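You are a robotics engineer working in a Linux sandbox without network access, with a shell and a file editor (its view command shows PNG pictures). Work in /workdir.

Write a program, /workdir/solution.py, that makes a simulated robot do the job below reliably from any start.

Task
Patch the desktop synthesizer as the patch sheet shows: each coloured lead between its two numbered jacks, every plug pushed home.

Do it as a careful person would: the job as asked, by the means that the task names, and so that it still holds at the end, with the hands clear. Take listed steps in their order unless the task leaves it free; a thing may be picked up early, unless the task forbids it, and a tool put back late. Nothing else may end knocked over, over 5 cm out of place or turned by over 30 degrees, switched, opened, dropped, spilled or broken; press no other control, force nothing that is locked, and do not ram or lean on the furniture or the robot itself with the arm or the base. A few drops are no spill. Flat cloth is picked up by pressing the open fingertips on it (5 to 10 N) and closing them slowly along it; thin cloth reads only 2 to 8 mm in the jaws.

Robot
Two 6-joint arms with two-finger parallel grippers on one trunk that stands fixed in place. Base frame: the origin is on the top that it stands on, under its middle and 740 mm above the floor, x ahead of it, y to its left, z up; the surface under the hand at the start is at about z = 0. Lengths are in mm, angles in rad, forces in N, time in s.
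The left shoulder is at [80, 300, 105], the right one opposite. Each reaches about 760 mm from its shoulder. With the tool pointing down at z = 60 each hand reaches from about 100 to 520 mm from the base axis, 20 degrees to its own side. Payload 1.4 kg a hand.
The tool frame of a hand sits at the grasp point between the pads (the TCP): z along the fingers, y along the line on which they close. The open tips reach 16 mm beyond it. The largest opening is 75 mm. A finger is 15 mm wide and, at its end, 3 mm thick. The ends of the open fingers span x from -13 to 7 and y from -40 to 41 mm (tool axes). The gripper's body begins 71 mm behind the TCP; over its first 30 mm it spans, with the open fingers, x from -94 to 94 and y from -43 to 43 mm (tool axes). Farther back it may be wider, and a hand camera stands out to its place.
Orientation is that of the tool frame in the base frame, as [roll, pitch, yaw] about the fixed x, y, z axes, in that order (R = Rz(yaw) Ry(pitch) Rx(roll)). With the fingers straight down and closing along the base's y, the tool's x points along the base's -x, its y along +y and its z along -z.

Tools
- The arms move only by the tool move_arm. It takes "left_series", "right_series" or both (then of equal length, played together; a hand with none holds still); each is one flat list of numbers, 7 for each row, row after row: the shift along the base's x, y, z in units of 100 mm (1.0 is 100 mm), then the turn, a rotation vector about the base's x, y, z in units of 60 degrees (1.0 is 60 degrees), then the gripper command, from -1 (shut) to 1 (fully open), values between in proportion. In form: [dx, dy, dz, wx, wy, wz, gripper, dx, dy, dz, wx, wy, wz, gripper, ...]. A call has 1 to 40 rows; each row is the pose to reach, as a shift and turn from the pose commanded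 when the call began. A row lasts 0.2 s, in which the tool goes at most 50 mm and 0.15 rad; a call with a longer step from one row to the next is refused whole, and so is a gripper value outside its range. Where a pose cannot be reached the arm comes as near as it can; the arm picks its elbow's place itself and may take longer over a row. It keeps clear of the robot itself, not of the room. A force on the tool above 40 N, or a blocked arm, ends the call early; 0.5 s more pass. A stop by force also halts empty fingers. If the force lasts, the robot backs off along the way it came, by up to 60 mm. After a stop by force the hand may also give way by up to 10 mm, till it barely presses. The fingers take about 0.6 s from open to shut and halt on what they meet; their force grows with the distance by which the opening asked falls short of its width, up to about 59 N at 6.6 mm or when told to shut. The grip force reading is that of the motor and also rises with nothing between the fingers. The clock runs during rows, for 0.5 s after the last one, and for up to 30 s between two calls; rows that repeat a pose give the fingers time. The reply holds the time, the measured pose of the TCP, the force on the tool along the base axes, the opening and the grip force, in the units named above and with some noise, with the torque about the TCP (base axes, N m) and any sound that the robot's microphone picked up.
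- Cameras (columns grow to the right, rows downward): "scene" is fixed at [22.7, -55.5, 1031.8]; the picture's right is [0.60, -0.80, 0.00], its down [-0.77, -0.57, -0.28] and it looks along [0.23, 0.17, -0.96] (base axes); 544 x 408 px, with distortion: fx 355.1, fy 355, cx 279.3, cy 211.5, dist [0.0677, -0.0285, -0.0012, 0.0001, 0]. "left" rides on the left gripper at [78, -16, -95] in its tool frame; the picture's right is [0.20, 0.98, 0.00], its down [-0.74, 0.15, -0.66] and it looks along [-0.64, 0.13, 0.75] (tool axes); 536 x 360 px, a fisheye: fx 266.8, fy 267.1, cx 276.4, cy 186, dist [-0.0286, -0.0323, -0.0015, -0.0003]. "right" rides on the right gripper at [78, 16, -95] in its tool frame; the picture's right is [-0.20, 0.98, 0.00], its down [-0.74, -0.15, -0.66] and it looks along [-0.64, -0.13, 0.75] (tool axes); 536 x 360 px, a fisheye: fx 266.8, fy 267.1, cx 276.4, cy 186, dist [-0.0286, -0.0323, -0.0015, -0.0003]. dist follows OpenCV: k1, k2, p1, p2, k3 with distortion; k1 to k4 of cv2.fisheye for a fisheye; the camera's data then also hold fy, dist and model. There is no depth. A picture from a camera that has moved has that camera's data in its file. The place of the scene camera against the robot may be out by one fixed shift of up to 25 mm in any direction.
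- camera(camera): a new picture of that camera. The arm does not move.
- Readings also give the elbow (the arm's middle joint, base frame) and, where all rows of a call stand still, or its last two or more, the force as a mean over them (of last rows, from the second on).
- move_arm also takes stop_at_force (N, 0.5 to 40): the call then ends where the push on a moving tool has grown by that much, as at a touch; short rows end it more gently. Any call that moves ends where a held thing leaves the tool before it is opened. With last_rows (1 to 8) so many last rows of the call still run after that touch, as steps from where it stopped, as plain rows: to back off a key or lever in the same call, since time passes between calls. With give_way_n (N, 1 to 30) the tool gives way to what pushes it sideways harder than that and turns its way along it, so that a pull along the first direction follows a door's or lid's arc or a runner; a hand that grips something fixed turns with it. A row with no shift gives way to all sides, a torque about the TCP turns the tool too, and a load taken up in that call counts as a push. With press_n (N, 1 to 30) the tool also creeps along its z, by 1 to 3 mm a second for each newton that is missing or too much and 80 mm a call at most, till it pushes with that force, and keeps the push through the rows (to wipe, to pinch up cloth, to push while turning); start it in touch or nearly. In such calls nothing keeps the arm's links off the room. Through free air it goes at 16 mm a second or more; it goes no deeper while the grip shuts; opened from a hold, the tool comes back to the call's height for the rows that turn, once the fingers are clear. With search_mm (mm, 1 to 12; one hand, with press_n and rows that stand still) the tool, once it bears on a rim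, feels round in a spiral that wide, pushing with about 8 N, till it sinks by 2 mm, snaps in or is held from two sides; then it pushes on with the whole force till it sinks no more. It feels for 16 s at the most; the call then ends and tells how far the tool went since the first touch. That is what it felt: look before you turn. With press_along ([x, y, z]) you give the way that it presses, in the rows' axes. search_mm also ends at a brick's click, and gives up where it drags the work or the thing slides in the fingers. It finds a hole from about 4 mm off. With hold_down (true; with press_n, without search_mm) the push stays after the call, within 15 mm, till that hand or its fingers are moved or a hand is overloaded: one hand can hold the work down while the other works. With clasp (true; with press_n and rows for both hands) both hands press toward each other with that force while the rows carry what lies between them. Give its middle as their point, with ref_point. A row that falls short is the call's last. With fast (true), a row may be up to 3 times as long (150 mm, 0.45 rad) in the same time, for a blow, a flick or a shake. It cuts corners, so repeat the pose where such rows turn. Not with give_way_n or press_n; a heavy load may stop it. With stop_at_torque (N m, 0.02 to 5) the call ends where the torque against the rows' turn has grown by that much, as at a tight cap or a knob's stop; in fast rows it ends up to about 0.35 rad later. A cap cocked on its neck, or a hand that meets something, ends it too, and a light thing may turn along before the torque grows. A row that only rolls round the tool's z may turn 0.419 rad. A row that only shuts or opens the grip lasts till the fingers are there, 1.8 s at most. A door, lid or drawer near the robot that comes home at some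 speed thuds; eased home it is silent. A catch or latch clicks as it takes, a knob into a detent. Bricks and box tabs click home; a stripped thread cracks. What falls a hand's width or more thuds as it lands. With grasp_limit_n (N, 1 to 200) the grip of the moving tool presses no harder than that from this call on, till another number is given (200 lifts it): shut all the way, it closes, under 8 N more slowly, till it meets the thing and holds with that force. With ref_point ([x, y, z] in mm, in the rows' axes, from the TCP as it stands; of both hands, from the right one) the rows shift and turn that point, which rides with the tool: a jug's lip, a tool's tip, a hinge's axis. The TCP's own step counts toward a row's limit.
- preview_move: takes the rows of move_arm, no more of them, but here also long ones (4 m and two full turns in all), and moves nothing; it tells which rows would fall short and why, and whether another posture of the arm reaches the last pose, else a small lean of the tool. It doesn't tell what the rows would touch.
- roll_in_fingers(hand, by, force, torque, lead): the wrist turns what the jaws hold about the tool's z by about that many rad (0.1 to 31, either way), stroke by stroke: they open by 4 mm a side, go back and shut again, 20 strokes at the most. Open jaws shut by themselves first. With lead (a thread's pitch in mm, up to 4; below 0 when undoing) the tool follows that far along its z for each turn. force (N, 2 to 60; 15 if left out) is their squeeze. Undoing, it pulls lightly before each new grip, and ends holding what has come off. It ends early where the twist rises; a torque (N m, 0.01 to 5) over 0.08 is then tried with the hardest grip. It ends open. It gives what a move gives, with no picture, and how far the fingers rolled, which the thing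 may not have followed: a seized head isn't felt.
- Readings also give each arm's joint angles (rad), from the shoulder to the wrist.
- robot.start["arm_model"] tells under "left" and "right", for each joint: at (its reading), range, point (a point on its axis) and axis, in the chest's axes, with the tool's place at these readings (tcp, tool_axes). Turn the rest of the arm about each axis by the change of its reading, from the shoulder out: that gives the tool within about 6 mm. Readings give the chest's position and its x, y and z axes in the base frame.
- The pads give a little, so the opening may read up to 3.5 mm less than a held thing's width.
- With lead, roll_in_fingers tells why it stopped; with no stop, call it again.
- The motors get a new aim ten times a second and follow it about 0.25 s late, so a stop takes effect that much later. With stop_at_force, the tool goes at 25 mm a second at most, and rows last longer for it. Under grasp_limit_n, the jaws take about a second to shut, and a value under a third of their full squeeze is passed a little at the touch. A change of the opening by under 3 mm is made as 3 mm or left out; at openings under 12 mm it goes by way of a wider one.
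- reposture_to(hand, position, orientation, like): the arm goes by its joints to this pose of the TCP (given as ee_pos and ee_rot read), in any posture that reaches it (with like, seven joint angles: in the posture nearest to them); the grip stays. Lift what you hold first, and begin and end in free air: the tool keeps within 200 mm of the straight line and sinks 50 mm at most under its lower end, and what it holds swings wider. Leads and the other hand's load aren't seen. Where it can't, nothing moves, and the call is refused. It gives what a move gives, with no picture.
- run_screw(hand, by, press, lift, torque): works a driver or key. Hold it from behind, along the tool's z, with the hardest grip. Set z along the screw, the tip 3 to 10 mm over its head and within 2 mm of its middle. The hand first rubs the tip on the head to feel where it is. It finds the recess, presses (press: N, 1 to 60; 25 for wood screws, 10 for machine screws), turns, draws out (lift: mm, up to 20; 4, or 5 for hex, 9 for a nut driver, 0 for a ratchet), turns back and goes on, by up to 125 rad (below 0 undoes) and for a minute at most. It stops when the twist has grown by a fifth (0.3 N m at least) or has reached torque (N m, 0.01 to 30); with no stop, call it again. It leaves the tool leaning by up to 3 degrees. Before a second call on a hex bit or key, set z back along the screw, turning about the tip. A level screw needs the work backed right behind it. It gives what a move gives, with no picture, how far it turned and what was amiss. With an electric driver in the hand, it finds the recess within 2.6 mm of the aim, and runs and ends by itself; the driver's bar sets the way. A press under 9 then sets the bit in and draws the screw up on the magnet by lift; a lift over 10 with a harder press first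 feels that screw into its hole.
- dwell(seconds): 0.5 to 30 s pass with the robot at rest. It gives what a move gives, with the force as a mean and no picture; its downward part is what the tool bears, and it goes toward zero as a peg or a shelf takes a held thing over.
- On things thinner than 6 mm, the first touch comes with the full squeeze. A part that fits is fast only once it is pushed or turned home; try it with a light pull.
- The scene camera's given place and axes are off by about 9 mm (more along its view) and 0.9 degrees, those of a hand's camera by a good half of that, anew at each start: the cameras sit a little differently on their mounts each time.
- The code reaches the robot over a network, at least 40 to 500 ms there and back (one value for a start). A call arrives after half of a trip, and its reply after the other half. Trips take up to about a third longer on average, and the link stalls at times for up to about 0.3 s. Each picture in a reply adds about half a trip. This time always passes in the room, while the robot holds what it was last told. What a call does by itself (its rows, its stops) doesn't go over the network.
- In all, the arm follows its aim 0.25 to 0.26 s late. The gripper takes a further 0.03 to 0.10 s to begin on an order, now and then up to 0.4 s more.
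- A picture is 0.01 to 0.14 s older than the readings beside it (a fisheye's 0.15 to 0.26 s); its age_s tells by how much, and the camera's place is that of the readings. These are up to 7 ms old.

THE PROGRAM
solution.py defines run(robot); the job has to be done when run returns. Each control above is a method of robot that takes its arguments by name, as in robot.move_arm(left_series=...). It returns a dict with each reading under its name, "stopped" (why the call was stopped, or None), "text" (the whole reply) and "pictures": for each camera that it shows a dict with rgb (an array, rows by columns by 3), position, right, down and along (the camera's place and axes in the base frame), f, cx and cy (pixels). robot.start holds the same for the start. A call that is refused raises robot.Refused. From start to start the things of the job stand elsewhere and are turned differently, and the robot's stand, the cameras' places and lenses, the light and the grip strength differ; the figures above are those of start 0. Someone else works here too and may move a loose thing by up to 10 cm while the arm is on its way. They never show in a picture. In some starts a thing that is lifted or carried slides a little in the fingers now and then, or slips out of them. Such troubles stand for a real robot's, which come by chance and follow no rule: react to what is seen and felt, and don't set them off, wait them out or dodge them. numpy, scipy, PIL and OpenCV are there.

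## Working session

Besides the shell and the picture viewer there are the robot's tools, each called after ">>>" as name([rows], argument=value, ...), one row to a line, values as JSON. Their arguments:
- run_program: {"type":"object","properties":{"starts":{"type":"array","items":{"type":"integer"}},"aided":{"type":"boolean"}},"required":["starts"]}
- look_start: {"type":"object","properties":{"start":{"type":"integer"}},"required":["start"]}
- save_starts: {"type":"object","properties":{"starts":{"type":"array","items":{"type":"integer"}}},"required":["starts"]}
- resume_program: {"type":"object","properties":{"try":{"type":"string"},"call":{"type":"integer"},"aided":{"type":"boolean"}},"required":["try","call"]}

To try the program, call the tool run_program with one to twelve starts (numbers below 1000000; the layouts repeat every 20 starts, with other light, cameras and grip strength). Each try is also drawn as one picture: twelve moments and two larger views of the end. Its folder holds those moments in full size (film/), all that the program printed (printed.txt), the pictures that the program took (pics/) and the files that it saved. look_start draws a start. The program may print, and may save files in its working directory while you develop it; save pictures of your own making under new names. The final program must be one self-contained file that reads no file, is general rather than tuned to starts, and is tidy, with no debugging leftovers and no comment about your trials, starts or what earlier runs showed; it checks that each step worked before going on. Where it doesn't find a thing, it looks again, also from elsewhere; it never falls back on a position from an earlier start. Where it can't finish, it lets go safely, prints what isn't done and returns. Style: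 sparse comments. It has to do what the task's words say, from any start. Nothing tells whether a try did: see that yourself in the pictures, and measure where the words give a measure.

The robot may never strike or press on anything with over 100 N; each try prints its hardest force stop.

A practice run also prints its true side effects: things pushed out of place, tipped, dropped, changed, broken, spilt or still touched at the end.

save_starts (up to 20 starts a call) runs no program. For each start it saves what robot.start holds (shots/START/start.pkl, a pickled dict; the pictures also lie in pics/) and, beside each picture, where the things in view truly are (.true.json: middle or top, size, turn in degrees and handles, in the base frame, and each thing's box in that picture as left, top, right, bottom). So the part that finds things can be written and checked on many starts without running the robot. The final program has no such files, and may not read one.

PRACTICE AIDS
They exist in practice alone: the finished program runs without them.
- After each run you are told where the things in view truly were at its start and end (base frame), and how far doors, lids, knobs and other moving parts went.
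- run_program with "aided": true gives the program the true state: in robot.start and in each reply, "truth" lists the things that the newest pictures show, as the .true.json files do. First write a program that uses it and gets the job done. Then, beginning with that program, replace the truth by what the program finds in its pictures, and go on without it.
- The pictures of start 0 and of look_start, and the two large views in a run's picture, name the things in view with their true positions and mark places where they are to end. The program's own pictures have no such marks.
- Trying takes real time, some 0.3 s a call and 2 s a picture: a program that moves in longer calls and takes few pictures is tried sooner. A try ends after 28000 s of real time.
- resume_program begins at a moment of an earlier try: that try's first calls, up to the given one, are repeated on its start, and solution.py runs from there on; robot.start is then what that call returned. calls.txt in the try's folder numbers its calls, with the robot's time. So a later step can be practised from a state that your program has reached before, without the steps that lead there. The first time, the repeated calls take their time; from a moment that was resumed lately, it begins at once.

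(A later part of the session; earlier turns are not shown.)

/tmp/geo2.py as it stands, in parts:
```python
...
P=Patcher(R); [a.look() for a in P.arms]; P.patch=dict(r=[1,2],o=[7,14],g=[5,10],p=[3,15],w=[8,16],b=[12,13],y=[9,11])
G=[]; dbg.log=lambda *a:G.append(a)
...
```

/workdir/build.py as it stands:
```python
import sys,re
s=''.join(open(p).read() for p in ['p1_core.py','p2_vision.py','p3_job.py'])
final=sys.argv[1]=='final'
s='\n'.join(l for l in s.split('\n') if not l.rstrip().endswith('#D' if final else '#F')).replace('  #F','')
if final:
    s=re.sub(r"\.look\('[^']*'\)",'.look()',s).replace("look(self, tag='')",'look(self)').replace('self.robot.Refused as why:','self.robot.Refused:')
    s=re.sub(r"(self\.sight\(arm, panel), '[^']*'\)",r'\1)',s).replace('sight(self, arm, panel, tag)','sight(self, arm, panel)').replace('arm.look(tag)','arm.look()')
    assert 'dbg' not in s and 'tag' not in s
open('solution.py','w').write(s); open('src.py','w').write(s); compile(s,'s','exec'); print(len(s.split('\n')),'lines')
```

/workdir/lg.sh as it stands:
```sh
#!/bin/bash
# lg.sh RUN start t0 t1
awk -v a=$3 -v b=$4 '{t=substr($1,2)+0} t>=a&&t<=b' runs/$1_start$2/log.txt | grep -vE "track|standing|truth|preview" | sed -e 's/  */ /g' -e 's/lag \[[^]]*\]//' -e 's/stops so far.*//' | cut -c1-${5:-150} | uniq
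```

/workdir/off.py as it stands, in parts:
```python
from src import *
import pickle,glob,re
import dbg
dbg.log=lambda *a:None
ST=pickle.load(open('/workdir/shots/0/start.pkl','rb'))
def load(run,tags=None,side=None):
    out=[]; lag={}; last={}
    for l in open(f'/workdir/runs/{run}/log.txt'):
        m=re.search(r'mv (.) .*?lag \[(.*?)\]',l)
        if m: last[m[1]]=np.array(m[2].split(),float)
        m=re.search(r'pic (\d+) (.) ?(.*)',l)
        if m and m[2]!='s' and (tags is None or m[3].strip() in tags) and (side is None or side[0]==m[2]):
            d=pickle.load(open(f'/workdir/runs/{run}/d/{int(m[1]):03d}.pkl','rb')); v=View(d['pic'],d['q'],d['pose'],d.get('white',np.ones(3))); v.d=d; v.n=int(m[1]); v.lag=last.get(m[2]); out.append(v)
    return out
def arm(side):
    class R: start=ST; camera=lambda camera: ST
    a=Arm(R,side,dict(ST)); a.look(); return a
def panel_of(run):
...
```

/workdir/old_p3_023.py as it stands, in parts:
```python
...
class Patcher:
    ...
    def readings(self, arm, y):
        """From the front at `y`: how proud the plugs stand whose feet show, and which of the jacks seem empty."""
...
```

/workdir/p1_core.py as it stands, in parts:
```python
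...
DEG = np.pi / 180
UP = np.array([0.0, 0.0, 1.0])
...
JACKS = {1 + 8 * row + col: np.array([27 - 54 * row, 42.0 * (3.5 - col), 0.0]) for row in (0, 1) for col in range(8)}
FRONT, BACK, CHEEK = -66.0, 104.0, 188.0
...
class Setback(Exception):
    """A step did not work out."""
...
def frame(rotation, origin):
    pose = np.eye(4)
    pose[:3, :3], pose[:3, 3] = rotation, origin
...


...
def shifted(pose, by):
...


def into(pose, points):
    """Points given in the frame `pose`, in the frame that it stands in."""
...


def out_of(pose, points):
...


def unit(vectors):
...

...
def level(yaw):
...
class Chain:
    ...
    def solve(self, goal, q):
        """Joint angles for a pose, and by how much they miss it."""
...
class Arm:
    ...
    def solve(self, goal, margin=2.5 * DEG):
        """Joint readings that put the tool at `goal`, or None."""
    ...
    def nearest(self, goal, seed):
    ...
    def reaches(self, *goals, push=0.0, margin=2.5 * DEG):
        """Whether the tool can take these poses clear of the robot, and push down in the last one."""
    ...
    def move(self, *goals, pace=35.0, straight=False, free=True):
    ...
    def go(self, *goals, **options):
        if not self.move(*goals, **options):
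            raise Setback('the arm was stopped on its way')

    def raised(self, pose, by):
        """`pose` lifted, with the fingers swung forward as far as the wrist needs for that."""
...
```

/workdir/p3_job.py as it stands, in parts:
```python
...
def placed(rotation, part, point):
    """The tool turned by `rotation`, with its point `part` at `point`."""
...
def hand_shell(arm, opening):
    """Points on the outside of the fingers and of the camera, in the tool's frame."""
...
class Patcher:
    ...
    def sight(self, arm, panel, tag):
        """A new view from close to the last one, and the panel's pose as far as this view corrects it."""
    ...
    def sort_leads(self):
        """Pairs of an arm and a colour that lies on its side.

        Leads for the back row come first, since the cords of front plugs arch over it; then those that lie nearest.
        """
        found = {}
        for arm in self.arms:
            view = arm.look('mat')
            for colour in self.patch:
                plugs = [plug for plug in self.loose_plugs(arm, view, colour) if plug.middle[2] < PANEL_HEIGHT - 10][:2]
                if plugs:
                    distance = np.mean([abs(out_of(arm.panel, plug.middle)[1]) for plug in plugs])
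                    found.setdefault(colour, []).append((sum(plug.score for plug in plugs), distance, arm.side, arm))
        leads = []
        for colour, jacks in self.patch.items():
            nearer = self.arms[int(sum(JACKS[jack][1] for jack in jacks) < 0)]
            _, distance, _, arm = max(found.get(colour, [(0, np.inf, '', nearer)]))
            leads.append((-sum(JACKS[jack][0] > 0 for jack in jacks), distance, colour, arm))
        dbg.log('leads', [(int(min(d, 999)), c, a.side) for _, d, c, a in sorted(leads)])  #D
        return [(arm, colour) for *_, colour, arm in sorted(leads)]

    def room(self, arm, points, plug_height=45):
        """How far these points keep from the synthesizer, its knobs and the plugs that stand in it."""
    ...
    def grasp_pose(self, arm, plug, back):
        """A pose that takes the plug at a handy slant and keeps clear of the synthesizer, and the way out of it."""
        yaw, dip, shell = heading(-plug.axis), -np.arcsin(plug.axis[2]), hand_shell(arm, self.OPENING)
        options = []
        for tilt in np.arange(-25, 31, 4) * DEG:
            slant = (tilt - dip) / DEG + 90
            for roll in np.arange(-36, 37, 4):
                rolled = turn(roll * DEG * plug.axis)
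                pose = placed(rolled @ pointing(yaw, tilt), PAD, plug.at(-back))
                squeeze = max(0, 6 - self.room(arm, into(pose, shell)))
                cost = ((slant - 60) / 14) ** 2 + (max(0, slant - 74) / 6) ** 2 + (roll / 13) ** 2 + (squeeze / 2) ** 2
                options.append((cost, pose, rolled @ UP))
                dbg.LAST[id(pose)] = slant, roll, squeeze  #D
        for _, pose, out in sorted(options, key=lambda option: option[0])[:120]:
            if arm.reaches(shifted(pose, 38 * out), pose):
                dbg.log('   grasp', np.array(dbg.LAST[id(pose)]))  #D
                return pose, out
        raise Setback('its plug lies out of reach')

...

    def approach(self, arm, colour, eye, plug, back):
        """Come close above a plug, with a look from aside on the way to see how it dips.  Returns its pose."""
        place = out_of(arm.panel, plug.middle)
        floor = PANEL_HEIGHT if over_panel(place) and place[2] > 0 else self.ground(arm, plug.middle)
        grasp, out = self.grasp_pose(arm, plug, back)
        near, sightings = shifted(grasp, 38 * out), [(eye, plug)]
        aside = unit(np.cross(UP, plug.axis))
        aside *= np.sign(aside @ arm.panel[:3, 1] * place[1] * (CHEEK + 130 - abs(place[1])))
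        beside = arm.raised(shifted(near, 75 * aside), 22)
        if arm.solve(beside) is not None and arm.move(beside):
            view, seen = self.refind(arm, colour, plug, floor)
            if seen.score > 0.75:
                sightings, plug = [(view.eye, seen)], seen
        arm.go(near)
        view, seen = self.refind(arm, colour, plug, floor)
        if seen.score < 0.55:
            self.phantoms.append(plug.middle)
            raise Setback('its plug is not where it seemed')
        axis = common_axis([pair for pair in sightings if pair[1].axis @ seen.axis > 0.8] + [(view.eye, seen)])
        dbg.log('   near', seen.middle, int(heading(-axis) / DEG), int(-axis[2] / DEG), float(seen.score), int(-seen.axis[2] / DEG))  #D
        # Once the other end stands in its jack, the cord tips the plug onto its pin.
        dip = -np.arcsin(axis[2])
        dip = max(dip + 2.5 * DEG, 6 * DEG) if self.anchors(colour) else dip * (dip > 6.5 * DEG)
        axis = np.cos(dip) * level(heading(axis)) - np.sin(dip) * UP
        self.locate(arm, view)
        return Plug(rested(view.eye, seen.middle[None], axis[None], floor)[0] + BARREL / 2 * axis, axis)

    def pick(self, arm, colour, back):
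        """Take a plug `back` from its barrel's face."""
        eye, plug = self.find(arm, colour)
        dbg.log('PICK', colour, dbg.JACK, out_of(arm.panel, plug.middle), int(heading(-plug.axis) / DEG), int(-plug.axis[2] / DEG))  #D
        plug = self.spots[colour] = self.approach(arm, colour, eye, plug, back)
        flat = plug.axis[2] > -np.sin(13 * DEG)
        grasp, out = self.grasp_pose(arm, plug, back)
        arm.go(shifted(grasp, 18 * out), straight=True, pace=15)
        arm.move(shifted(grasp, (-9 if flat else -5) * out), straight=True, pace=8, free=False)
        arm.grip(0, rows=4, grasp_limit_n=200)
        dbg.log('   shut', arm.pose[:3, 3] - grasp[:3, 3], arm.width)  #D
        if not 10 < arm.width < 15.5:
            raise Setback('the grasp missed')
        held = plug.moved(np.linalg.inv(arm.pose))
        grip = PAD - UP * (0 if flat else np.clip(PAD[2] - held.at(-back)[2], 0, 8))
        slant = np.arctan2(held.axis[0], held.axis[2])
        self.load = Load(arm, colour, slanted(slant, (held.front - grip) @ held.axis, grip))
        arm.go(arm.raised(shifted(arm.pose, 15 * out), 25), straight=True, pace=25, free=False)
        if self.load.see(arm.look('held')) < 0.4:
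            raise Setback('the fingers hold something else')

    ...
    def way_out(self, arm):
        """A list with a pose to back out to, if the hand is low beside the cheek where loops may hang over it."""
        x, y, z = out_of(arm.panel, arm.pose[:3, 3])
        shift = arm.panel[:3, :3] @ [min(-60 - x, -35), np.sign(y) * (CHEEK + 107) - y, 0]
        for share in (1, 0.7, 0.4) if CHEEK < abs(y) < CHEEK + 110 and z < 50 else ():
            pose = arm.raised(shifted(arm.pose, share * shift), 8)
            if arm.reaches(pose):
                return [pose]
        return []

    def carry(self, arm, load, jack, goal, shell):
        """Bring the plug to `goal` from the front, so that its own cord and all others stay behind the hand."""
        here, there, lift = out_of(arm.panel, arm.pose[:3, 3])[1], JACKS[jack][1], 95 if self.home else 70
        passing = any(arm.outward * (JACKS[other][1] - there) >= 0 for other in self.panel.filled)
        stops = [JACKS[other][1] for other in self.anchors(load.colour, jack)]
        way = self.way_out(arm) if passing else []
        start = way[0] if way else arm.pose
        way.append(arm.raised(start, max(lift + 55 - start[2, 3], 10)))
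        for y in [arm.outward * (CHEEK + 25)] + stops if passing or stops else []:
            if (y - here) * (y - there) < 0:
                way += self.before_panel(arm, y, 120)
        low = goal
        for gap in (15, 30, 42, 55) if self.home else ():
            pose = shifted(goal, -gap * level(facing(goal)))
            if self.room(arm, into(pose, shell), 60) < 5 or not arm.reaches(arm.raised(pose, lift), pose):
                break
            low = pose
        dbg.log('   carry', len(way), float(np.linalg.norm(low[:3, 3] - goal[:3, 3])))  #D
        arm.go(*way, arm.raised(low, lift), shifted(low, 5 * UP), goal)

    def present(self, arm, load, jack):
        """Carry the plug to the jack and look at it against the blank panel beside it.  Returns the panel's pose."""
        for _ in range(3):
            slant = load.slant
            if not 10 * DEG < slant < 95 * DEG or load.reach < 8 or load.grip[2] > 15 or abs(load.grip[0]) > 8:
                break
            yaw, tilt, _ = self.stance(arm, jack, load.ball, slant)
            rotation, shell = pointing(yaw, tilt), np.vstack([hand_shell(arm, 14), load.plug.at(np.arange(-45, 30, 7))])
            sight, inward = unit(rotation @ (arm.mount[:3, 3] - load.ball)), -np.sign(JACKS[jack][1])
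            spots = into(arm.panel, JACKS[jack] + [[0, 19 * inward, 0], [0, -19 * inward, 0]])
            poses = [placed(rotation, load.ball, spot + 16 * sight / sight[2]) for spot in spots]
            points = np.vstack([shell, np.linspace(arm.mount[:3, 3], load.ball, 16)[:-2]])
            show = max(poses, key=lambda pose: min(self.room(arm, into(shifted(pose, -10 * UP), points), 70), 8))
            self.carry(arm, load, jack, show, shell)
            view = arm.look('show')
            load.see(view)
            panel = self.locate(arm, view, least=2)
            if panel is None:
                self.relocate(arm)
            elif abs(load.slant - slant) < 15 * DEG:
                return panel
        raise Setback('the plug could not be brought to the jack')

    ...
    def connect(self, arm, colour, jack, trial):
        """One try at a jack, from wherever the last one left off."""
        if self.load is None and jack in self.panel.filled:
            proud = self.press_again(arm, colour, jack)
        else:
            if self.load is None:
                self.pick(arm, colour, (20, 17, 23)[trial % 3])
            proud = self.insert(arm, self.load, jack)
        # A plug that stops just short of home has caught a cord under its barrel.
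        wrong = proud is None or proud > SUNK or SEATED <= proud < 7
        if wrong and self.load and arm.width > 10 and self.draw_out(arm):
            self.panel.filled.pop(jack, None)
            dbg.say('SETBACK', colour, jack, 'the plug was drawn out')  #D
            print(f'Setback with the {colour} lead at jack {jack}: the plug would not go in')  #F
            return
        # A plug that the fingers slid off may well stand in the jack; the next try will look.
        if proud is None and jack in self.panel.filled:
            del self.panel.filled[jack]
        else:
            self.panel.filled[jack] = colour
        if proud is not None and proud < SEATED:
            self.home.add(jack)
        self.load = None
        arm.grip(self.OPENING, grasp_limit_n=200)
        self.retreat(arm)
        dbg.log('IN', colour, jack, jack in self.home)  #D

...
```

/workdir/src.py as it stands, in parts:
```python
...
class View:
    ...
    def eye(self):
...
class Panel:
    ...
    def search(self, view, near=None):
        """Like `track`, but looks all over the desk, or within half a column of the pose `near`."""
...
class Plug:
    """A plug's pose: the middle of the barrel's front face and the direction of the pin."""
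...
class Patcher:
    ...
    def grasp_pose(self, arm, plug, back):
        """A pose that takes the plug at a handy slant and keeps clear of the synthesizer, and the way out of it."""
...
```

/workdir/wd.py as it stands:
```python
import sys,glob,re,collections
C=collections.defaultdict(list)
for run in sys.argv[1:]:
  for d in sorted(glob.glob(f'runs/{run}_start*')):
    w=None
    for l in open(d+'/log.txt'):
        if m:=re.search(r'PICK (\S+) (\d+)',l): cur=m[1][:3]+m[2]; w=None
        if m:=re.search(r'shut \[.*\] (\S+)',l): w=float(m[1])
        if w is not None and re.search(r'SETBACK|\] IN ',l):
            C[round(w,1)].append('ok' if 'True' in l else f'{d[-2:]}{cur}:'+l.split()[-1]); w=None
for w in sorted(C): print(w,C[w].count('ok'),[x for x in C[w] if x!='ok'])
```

```bash
cd /workdir; for a in "81 754 782" "83 936 950" "82 905 945"; do set -- $a; echo "== $a: previews $(awk -v a=$2 -v b=$3 '{t=substr($1,2)+0} t>=a&&t<=b' runs/024_start$1/log.txt | grep -c preview)"; ./lg.sh 024 $1 $2 $3 230 | head -24; done; grep -c preview runs/024*/log.txt | sed 's/.*start//' | tr '\n' ' '
```

```text
== 81 754 782: previews 139
[754.7] mv l [131.9 184.3 57.3]  F [-1.3 1.8 6. ] w 26.00
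[756.7] mv l [129.6 182.9 142.2]  F [ 1.2 1.2 -2. ] w 26.00
[757.6] mv l [129.3 182.5 142. ]  F [ 0.5 0.8 -0.8] w 26.00
[761.4] mv l [145.4 384.8 149.7]  F [ 2. -0.8 1.2] w 26.00
[761.4] pic 146 l seek
[761.4] plug blue [-72.4 205.1 -35. ] -93 -6 1.00 
[761.4] PICK blue 13 [-72.4 205.1 -35. ] -93 -6
[761.4] grasp [91.2 4. 18.2]
[773.1] mv l [132. 202.2 103.1]  F [1.1 0. 1.9] w 26.00 left hand out of reach, approached as far as the arm can: row 12 (row 12: the arm would meet the robot's body; short by 20.0 mm and 0.105 rad)
[773.9] mv l [132.1 202.2 103.1]  F [0.7 0.3 1.2] w 26.00
[776.1] mv l [139.6 176.7 69.3]  F [-0.8 2.6 3.5] w 25.90
[776.1] pic 147 l near
[776.1] near [137.5 187.9 14.4] -92 -6 0.96 -7
[776.1] grasp [ 63. -32. 11.4]
[780.6] mv l [133.6 175.3 63.2]  F [-2.8 -3.2 12.4] w 26.00 left hand out of reach, approached as far as the arm can: row 5 (row 5: the arm would meet the robot's body; short by 4.0 mm and 0.052 rad)
[780.6] SETBACK blue 13 the arm was stopped on its way
[780.6] pic 148 s setback
[781.8] mv l [133.5 175.2 63.2]  F [-2.2 -3.3 13.1] w 26.00
== 83 936 950: previews 0
[937.0] mv l [204.8 195.8 60.9]  F [ 2.7 -2.3 0.5] w 25.60 
[939.1] mv l [205.8 196.5 150.5]  F [ 0.6 1.8 -3.1] w 25.60 
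[942.5] mv l [212. 249.1 149.8]  F [1.9 0. 2.5] w 25.60 
[942.5] pic 172 l seek
[942.5] plug blue [-66.9 228.3 -34.5] -98 3 0.80 
[942.5] PICK blue 13 [-66.9 228.3 -34.5] -98 3
[942.5] grasp [ 85.3 -20. 4.5]
[947.3] mv l [125.9 188.2 95.9]  F [ 0.6 -2.6 1.3] w 25.60 left hand out of reach, approached as far as the arm can: row 13 (row 13: the arm would meet the robot's body; short by 10.0 mm and 0.14 rad) 
[948.1] mv l [125.6 188.6 95.9]  F [ 0.6 0.7 -0.4] w 25.60 
[949.0] mv l [131.4 184.9 93.2]  F [-1.4 -0.3 1.4] w 25.60 left hand out of reach, approached as far as the arm can: row 1 (row 1: the arm would meet the robot's body; short by 4.0 mm and 0.017 rad) 
[949.0] SETBACK blue 13 the arm was stopped on its way
[949.0] pic 173 s setback
== 82 905 945: previews 146
[915.2] mv l [221.4 387.8 85.6]  F [0.6 0.4 2.5] w 26.00 
[915.2] pic 155 l near
[915.2] plug blue [-91.4 193.5 -22. ] -48 24 0.96 
[917.5] mv l [225.3 363.1 79.7]  F [ 1.4 -1.5 -3. ] w 25.90 left hand out of reach, approached as far as the arm can: row 4 (row 4: the arm would meet the robot's body; short by 8.0 mm and 0.087 rad) 
[917.5] SETBACK blue 13 the arm was stopped on its way
[917.5] pic 156 s setback
[919.1] mv l [224.9 363.1 79.7]  F [ 0.1 -1.3 -0.9] w 25.90 
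[921.0] mv l [222.3 361.8 151.5]  F [ 2.3 -2.2 -3.1] w 26.00 
[921.9] mv l [222.7 361.9 151.9]  F [-0.1 -0.3 0.7] w 26.00 
[927.6] mv l [230.9 401. 152.7]  F [-1.9 -1.4 -1.9] w 26.00 
[927.6] pic 157 l seek
[927.6] plug blue [-88. 190.9 -33.8] -49 4 0.71 
[927.6] PICK blue 13 [-88. 190.9 -33.8] -49 4
[927.6] grasp [96.1 24. 6. ]
[932.0] mv l [265.7 352.5 83.5]  F [0.1 1.5 0.5] w 26.00 
[932.0] pic 158 l near
[934.3] mv l [211.6 304.5 60.5]  F [1.7 1.7 1.2] w 26.00 
[934.3] pic 159 l near
[934.3] near [192.8 295.3 33.4] -49 24 0.97 28
[934.3] grasp [77.3 0. 1.4]
[937.5] mv l [193.3 295.1 59.8]  F [1.4 0.8 1.6] w 26.00 
[939.0] mv l [192.2 294. 43.2]  F [0.5 2.2 2.3] w 26.00 left hand out of reach, approached as far as the arm can: row 4 (row 4: the arm would meet the robot's body; short by 6.0 mm and 0.0 rad) 
[940.7] mv l [192.6 294.2 42.8]  F [0.8 1.6 2.5] w 12.70 
[940.7] shut [ 0.7 -0.6 2. ] 12.70
75/log.txt:0 76/log.txt:1 77/log.txt:18 78/log.txt:4 79/log.txt:0 80/log.txt:2 81/log.txt:1016 82/log.txt:161 83/log.txt:4 84/log.txt:25 85/log.txt:0 86/log.txt:2 
```

```bash
cd /workdir; python - <<'E'
import re,glob,numpy as np
rows=[]
for f in sorted(glob.glob('runs/024*/log.txt')):
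    L=open(f).read().split('\n'); j=None
    for i,l in enumerate(L):
        m=re.search(r'PICK (\w+) (\d+)',l)
        if m: j=int(m.group(2))
        m=re.search(r'gauge \[([^\]]*)\]',l)
        if m and j>8:
            b=np.array(m.group(1).split(),float); t=[x for x in L[i:i+4] if 'touched' in x]
            rows.append((b[0],j,float(t[0].split()[3]) if t else 0))
r=np.array(rows); print(np.percentile(r[:,0],[0,5,25,50,75,100])); print(r[np.argsort(r[:,0])][:12].round(0).tolist())
E
python wd.py 022 024 | tail -5
```

```text
[-74.8  -58.64 -53.05 -49.8  -47.55 -38.4 ]
[[-75.0, 13.0, 111.0], [-68.0, 13.0, 107.0], [-61.0, 13.0, 112.0], [-60.0, 12.0, 73.0], [-59.0, 12.0, 74.0], [-58.0, 12.0, 74.0], [-58.0, 13.0, 71.0], [-58.0, 12.0, 70.0], [-57.0, 14.0, 75.0], [-57.0, 13.0, 63.0], [-56.0, 12.0, 73.0], [-55.0, 12.0, 76.0]]
12.8 81 ['64gre5:False', '79ora7:fingers', '80blu13:fingers', '80yel11:False', '84blu13:fingers']
12.9 19 ['65whi16:jack', '75ora7:fingers']
13.0 1 []
15.6 0 ['68ora14:missed']
15.9 0 ['68ora14:missed']
```

```bash
cd /workdir; for f in p1_core p2_vision p3_job; do cp $f.py old_${f%%_*}_024.py; done
python - <<'E'
def sub(f,a,b):
    s=open(f).read(); assert s.count(a)==1,(f,a,s.count(a)); open(f,'w').write(s.replace(a,b))
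J='p3_job.py'
sub('p1_core.py','''        if not self.move(*goals, **options):
            raise Setback('the arm was stopped on its way')
''','''        """Like `move`, but the tool has to get there, or very nearly."""
        if not self.move(*goals, **options):
            if self.readings['stopped'] or np.linalg.norm(self.pose[:3, 3] - goals[-1][:3, 3]) > 8:
                raise Setback('the arm was stopped on its way')
''')
sub(J,'''        Leads for the back row come first, since the cords of front plugs arch over it; then those that lie nearest.
''','''        Leads for the back row come first, since the cords of front plugs arch over it; each arm takes the nearest first.
''')
sub(J,'''jack in jacks), distance, colour, arm))''','''jack in jacks), arm.side, distance, colour, arm))''')
sub(J,'''for _, d, c, a in sorted(leads)''','''for _, _, d, c, a in sorted(leads)''')
sub(J,'''(max(0, slant - 74) / 6) ** 2''','''(max(0, slant - 70) / 5) ** 2''')
sub(J,'''    def approach(self, arm, colour, eye, plug, back):''','''    def side_step(self, arm, near, plug):
        """A pose beside `near` that shows the plug's dip and keeps well away from the synthesizer; or None."""
        y, aside = out_of(arm.panel, plug.middle)[1], unit(np.cross(UP, plug.axis))
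        aside *= np.sign(aside @ arm.panel[:3, :3] @ [-0.4, np.sign(y * (CHEEK + 130 - abs(y))), 0])
        for shift in (75, -75, 50, -50):
            pose = arm.raised(shifted(near, shift * aside), 22)
            if self.room(arm, into(pose, hand_shell(arm, self.OPENING)), 110) > 22 and arm.reaches(pose):
                return pose
        return None

    def approach(self, arm, colour, eye, plug, back):''')
sub(J,'''        aside = unit(np.cross(UP, plug.axis))
        aside *= np.sign(aside @ arm.panel[:3, 1] * place[1] * (CHEEK + 130 - abs(place[1])))
        beside = arm.raised(shifted(near, 75 * aside), 22)
        if arm.solve(beside) is not None and arm.move(beside):
''','''        beside = self.side_step(arm, near, plug)
        dbg.log('   beside', None if beside is None else out_of(arm.panel, beside[:3, 3]))  #D
        if beside is not None and arm.move(beside):
''')
sub(J,'''max(dip + 2.5 * DEG, 6 * DEG) if''','''max(dip + 2 * DEG, 0) if''')
sub(J,'''if not 10 < arm.width < 15.5:''','''if not 11.6 < arm.width < 15.5:''')
sub(J,'''(20, 17, 23)[trial % 3]''','''(20, 23, 17)[trial % 3]''')
sub(J,'''[min(-60 - x, -35), np.sign(y) * (CHEEK + 107) - y, 0]''','''[min(-40 - x, -35), np.sign(y) * (CHEEK + 112) - y, 0]''')
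sub(J,'''        """Bring the plug to `goal` from the front, so that its own cord and all others stay behind the hand."""''',
'''        """Bring the plug to `goal` from the front; a lead's second plug goes round in front of its first one."""''')
sub(J,'''        way.append(arm.raised(start, max(lift + 55 - start[2, 3], 10)))
        for y in [arm.outward * (CHEEK + 25)] + stops if passing or stops else []:
''','''        way.append(arm.raised(start, max(lift + (85 if passing and not stops else 55) - start[2, 3], 10)))
        for y in [arm.outward * (CHEEK + 25)] + stops if stops else []:
''')
sub(J,'''            spots = into(arm.panel, JACKS[jack] + [[0, 19 * inward, 0], [0, -19 * inward, 0]])
            poses = [placed(rotation, load.ball, spot + 16 * sight / sight[2]) for spot in spots]
''','''            hover = JACKS[jack] + 16 * sight / sight[2] @ arm.panel[:3, :3]
            hover[0] = max(hover[0], FRONT + 29)
            poses = [placed(rotation, load.ball, into(arm.panel, hover + [0, y * inward, 0])) for y in (19, -19)]
''')
E
python build.py dev; awk 'length>120' solution.py | grep -v '#D' | head; python /tmp/geo2.py 2>&1 | cut -c1-330
```

```text
1709 lines
        Leads for the back row come first, since the cords of front plugs arch over it; each arm takes the nearest first.
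(270, 0)  1:16/29c1/0 2:16/29c3/55 14:-16/29c1/55 7:24/29c2/55 10:16/29c2/55 5:16/29c4/55 15:-16/29c1/55 3:-16/29c3/55 8:-16/29c1/55 16:-16/29c2/55 12:16/29c2/55 13:16/29c4/55 9:16/29c1/55 11:16/29c3/55 7.4s
    [[[-96, 213, 170, 24]], [[-96, 213, 120, 9]], [[-96, 150, 150, 14]], [[-96, -213, 170, 24]], [[-96, -213, 120, 9]], [[-96, -150, 150, 14]]]
(320, 100)  1:16/29c1/0 2:16/29c3/55 14:-16/29c1/55 7:24/29c2/55 10:16/29c2/55 5:16/29c4/55 15:-16/29c1/55 3:8/36c3/55 8:-16/29c1/55 16:-16/29c2/55 12:16/29c2/55 13:16/29c4/55 9:16/29c1/55 11:16/29c3/55 6.9s
    [[[-96, 213, 170, 19]], [[-96, 213, 120, 9]], [[-96, 150, 150, 14]], [[-96, -213, 170, 14]], [[-96, -213, 120, 10]], [[-96, -150, 150, 14]]]
(270, 100)  1:16/29c1/0 2:16/29c3/55 14:-16/29c1/55 7:24/29c2/55 10:16/29c2/55 5:16/29c4/55 15:-16/29c1/55 3:16/29c4/55 8:-16/29c1/55 16:-16/29c2/55 12:16/29c2/55 13:16/29c4/55 9:16/29c1/55 11:16/29c3/55 7.5s
    [[[-96, 213, 170, 29]], [[-96, 213, 120, 14]], [[-96, 150, 150, 24]], [[-96, -213, 170, 18]], [[-96, -213, 120, 9]], [[-96, -150, 150, 13]]]
(270, -100)  1:16/29c1/0 2:16/29c4/55 14:-16/29c1/55 7:24/29c2/55 10:16/29c2/55 5:8/29c4/55 15:-16/29c1/55 3:-16/29c3/55 8:-16/29c1/55 16:-16/29c2/55 12:16/29c2/0 13:8/29c4/55 9:16/29c1/55 11:16/29c4/55 8.1s
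    [[[-96, 213, 170, 18]], [[-96, 213, 120, 9]], [[-96, 150, 150, 13]], [[-96, -213, 170, 29]], [[-96, -213, 120, 14]], [[-96, -150, 150, 24]]]
(320, -50)  1:16/29c1/0 2:16/29c4/55 14:-16/29c1/55 7:24/29c2/55 10:16/29c2/55 5:16/29c4/55 15:-16/29c1/55 3:-16/29c3/55 8:-16/29c1/55 16:-16/29c2/55 12:16/29c2/55 13:16/29c4/55 9:16/29c1/55 11:16/29c3/55 7.9s
    [[[-96, 213, 170, 19]], [[-96, 213, 120, 9]], [[-96, 150, 150, 10]], [[-96, -213, 170, 19]], [[-96, -213, 120, 9]], [[-96, -150, 150, 14]]]
```

```bash
cd /workdir; python - <<'E'
def sub(f,a,b):
    s=open(f).read(); assert s.count(a)==1,(f,a,s.count(a)); open(f,'w').write(s.replace(a,b))
J='p3_job.py'
sub(J,'''cords of front plugs arch over it; each arm takes the nearest first.''','''cords of front plugs arch over it; then by arm and nearness.''')
sub(J,'''np.sign(y) * (CHEEK + 112) - y, 0]
''','''np.sign(y) * (CHEEK + 112) - y, 0]
        if dbg.VARIANT and x > 0: shift = arm.panel[:3, :3] @ [-30, np.sign(y) * (CHEEK + 132) - y, 0]  #D
''')
E
python build.py dev; awk 'length>120' solution.py | grep -v '#D' | head; python /tmp/geo2.py 2>&1 | cut -c1-200 | head -1
```

```text
1710 lines
(270, 0)  1:16/29c1/0 2:16/29c3/55 14:-16/29c1/55 7:24/29c2/55 10:16/29c2/55 5:16/29c4/55 15:-16/29c1/55 3:-16/29c3/55 8:-16/29c1/55 16:-16/29c2/55 12:16/29c2/55 13:16/29c4/55 9:16/29c1/55 11:16/29c3/
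```

```bash
cd /workdir; cat > /tmp/geo4.py <<'E'
exec(open('/tmp/geo2.py').read().split('seq=')[0])
P.panel.filled={1:'r',2:'r',10:'g',5:'g',14:'o',7:'o',12:'b'}
for c in ((270,0),(320,100),(270,100),(270,-100)):
    for a in P.arms: a.panel=frame(np.eye(3),[*c,50])
    out=[]
    for x,y,h,d in [(24,225,0,0),(-66,230,-50,18),(-100,185,-75,0),(-68,292,-48,6),(-68,355,-56,9),(18,-258,40,2),(5,-253,62,20),(8,-325,62,3),(10,-230,0,0)]:
        a=P.arms[y<0]; ax=-np.cos(d*DEG)*level(h*DEG)-np.sin(d*DEG)*UP
        p=Plug(into(a.panel,[x,y,-35+30*np.sin(d*DEG)])+16*ax,ax); G.clear(); t=time.time()
        try:
            g,o=P.grasp_pose(a,p,20); b=P.side_step(a,shifted(g,38*o),p)
            out.append(f"{G[-1][1].round().astype(int).tolist()}{None if b is None else out_of(a.panel,b[:3,3]).round().astype(int).tolist()}".replace(' ',''))
        except Setback as e: out.append(str(e))
    print(c,' '.join(out))
E
python /tmp/geo4.py
```

```text
(270, 0) [69,12,0][31,310,33] [71,12,1][1,281,45] [73,-32,2][-195,153,27] [63,4,0][-5,339,38] [60,0,0][-126,307,40] [71,-16,0][80,-321,34] [61,0,0][73,-284,47] [62,0,0][-55,-283,36] [69,-8,0][17,-312,34]
(320, 100) [73,8,1][30,307,34] [71,12,1][1,281,45] [73,-32,2][-195,153,27] [63,4,0][-5,339,38] [60,0,0][-126,307,40] [75,-8,0][75,-317,36] [61,0,0][73,-284,47] [62,0,0][-55,-283,36] [69,-8,0][17,-312,34]
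(270, 100) [69,12,0][31,310,33] [71,12,1][1,281,45] [73,-32,2][-195,153,27] [63,4,0][-5,339,38] [60,0,0][-126,307,40] [71,-16,0][80,-321,34] [61,0,0][73,-284,47] [62,0,0][-55,-283,36] [69,-8,0][17,-312,34]
(270, -100) [69,12,0][31,310,33] [71,12,1][1,281,45] [73,-32,2][-195,153,5] [63,4,0][-5,339,38] [60,0,0][-126,307,40] [71,-16,0][80,-321,34] [61,0,0][73,-284,47] [62,0,0][-55,-283,36] [69,-8,0][17,-312,34]
```

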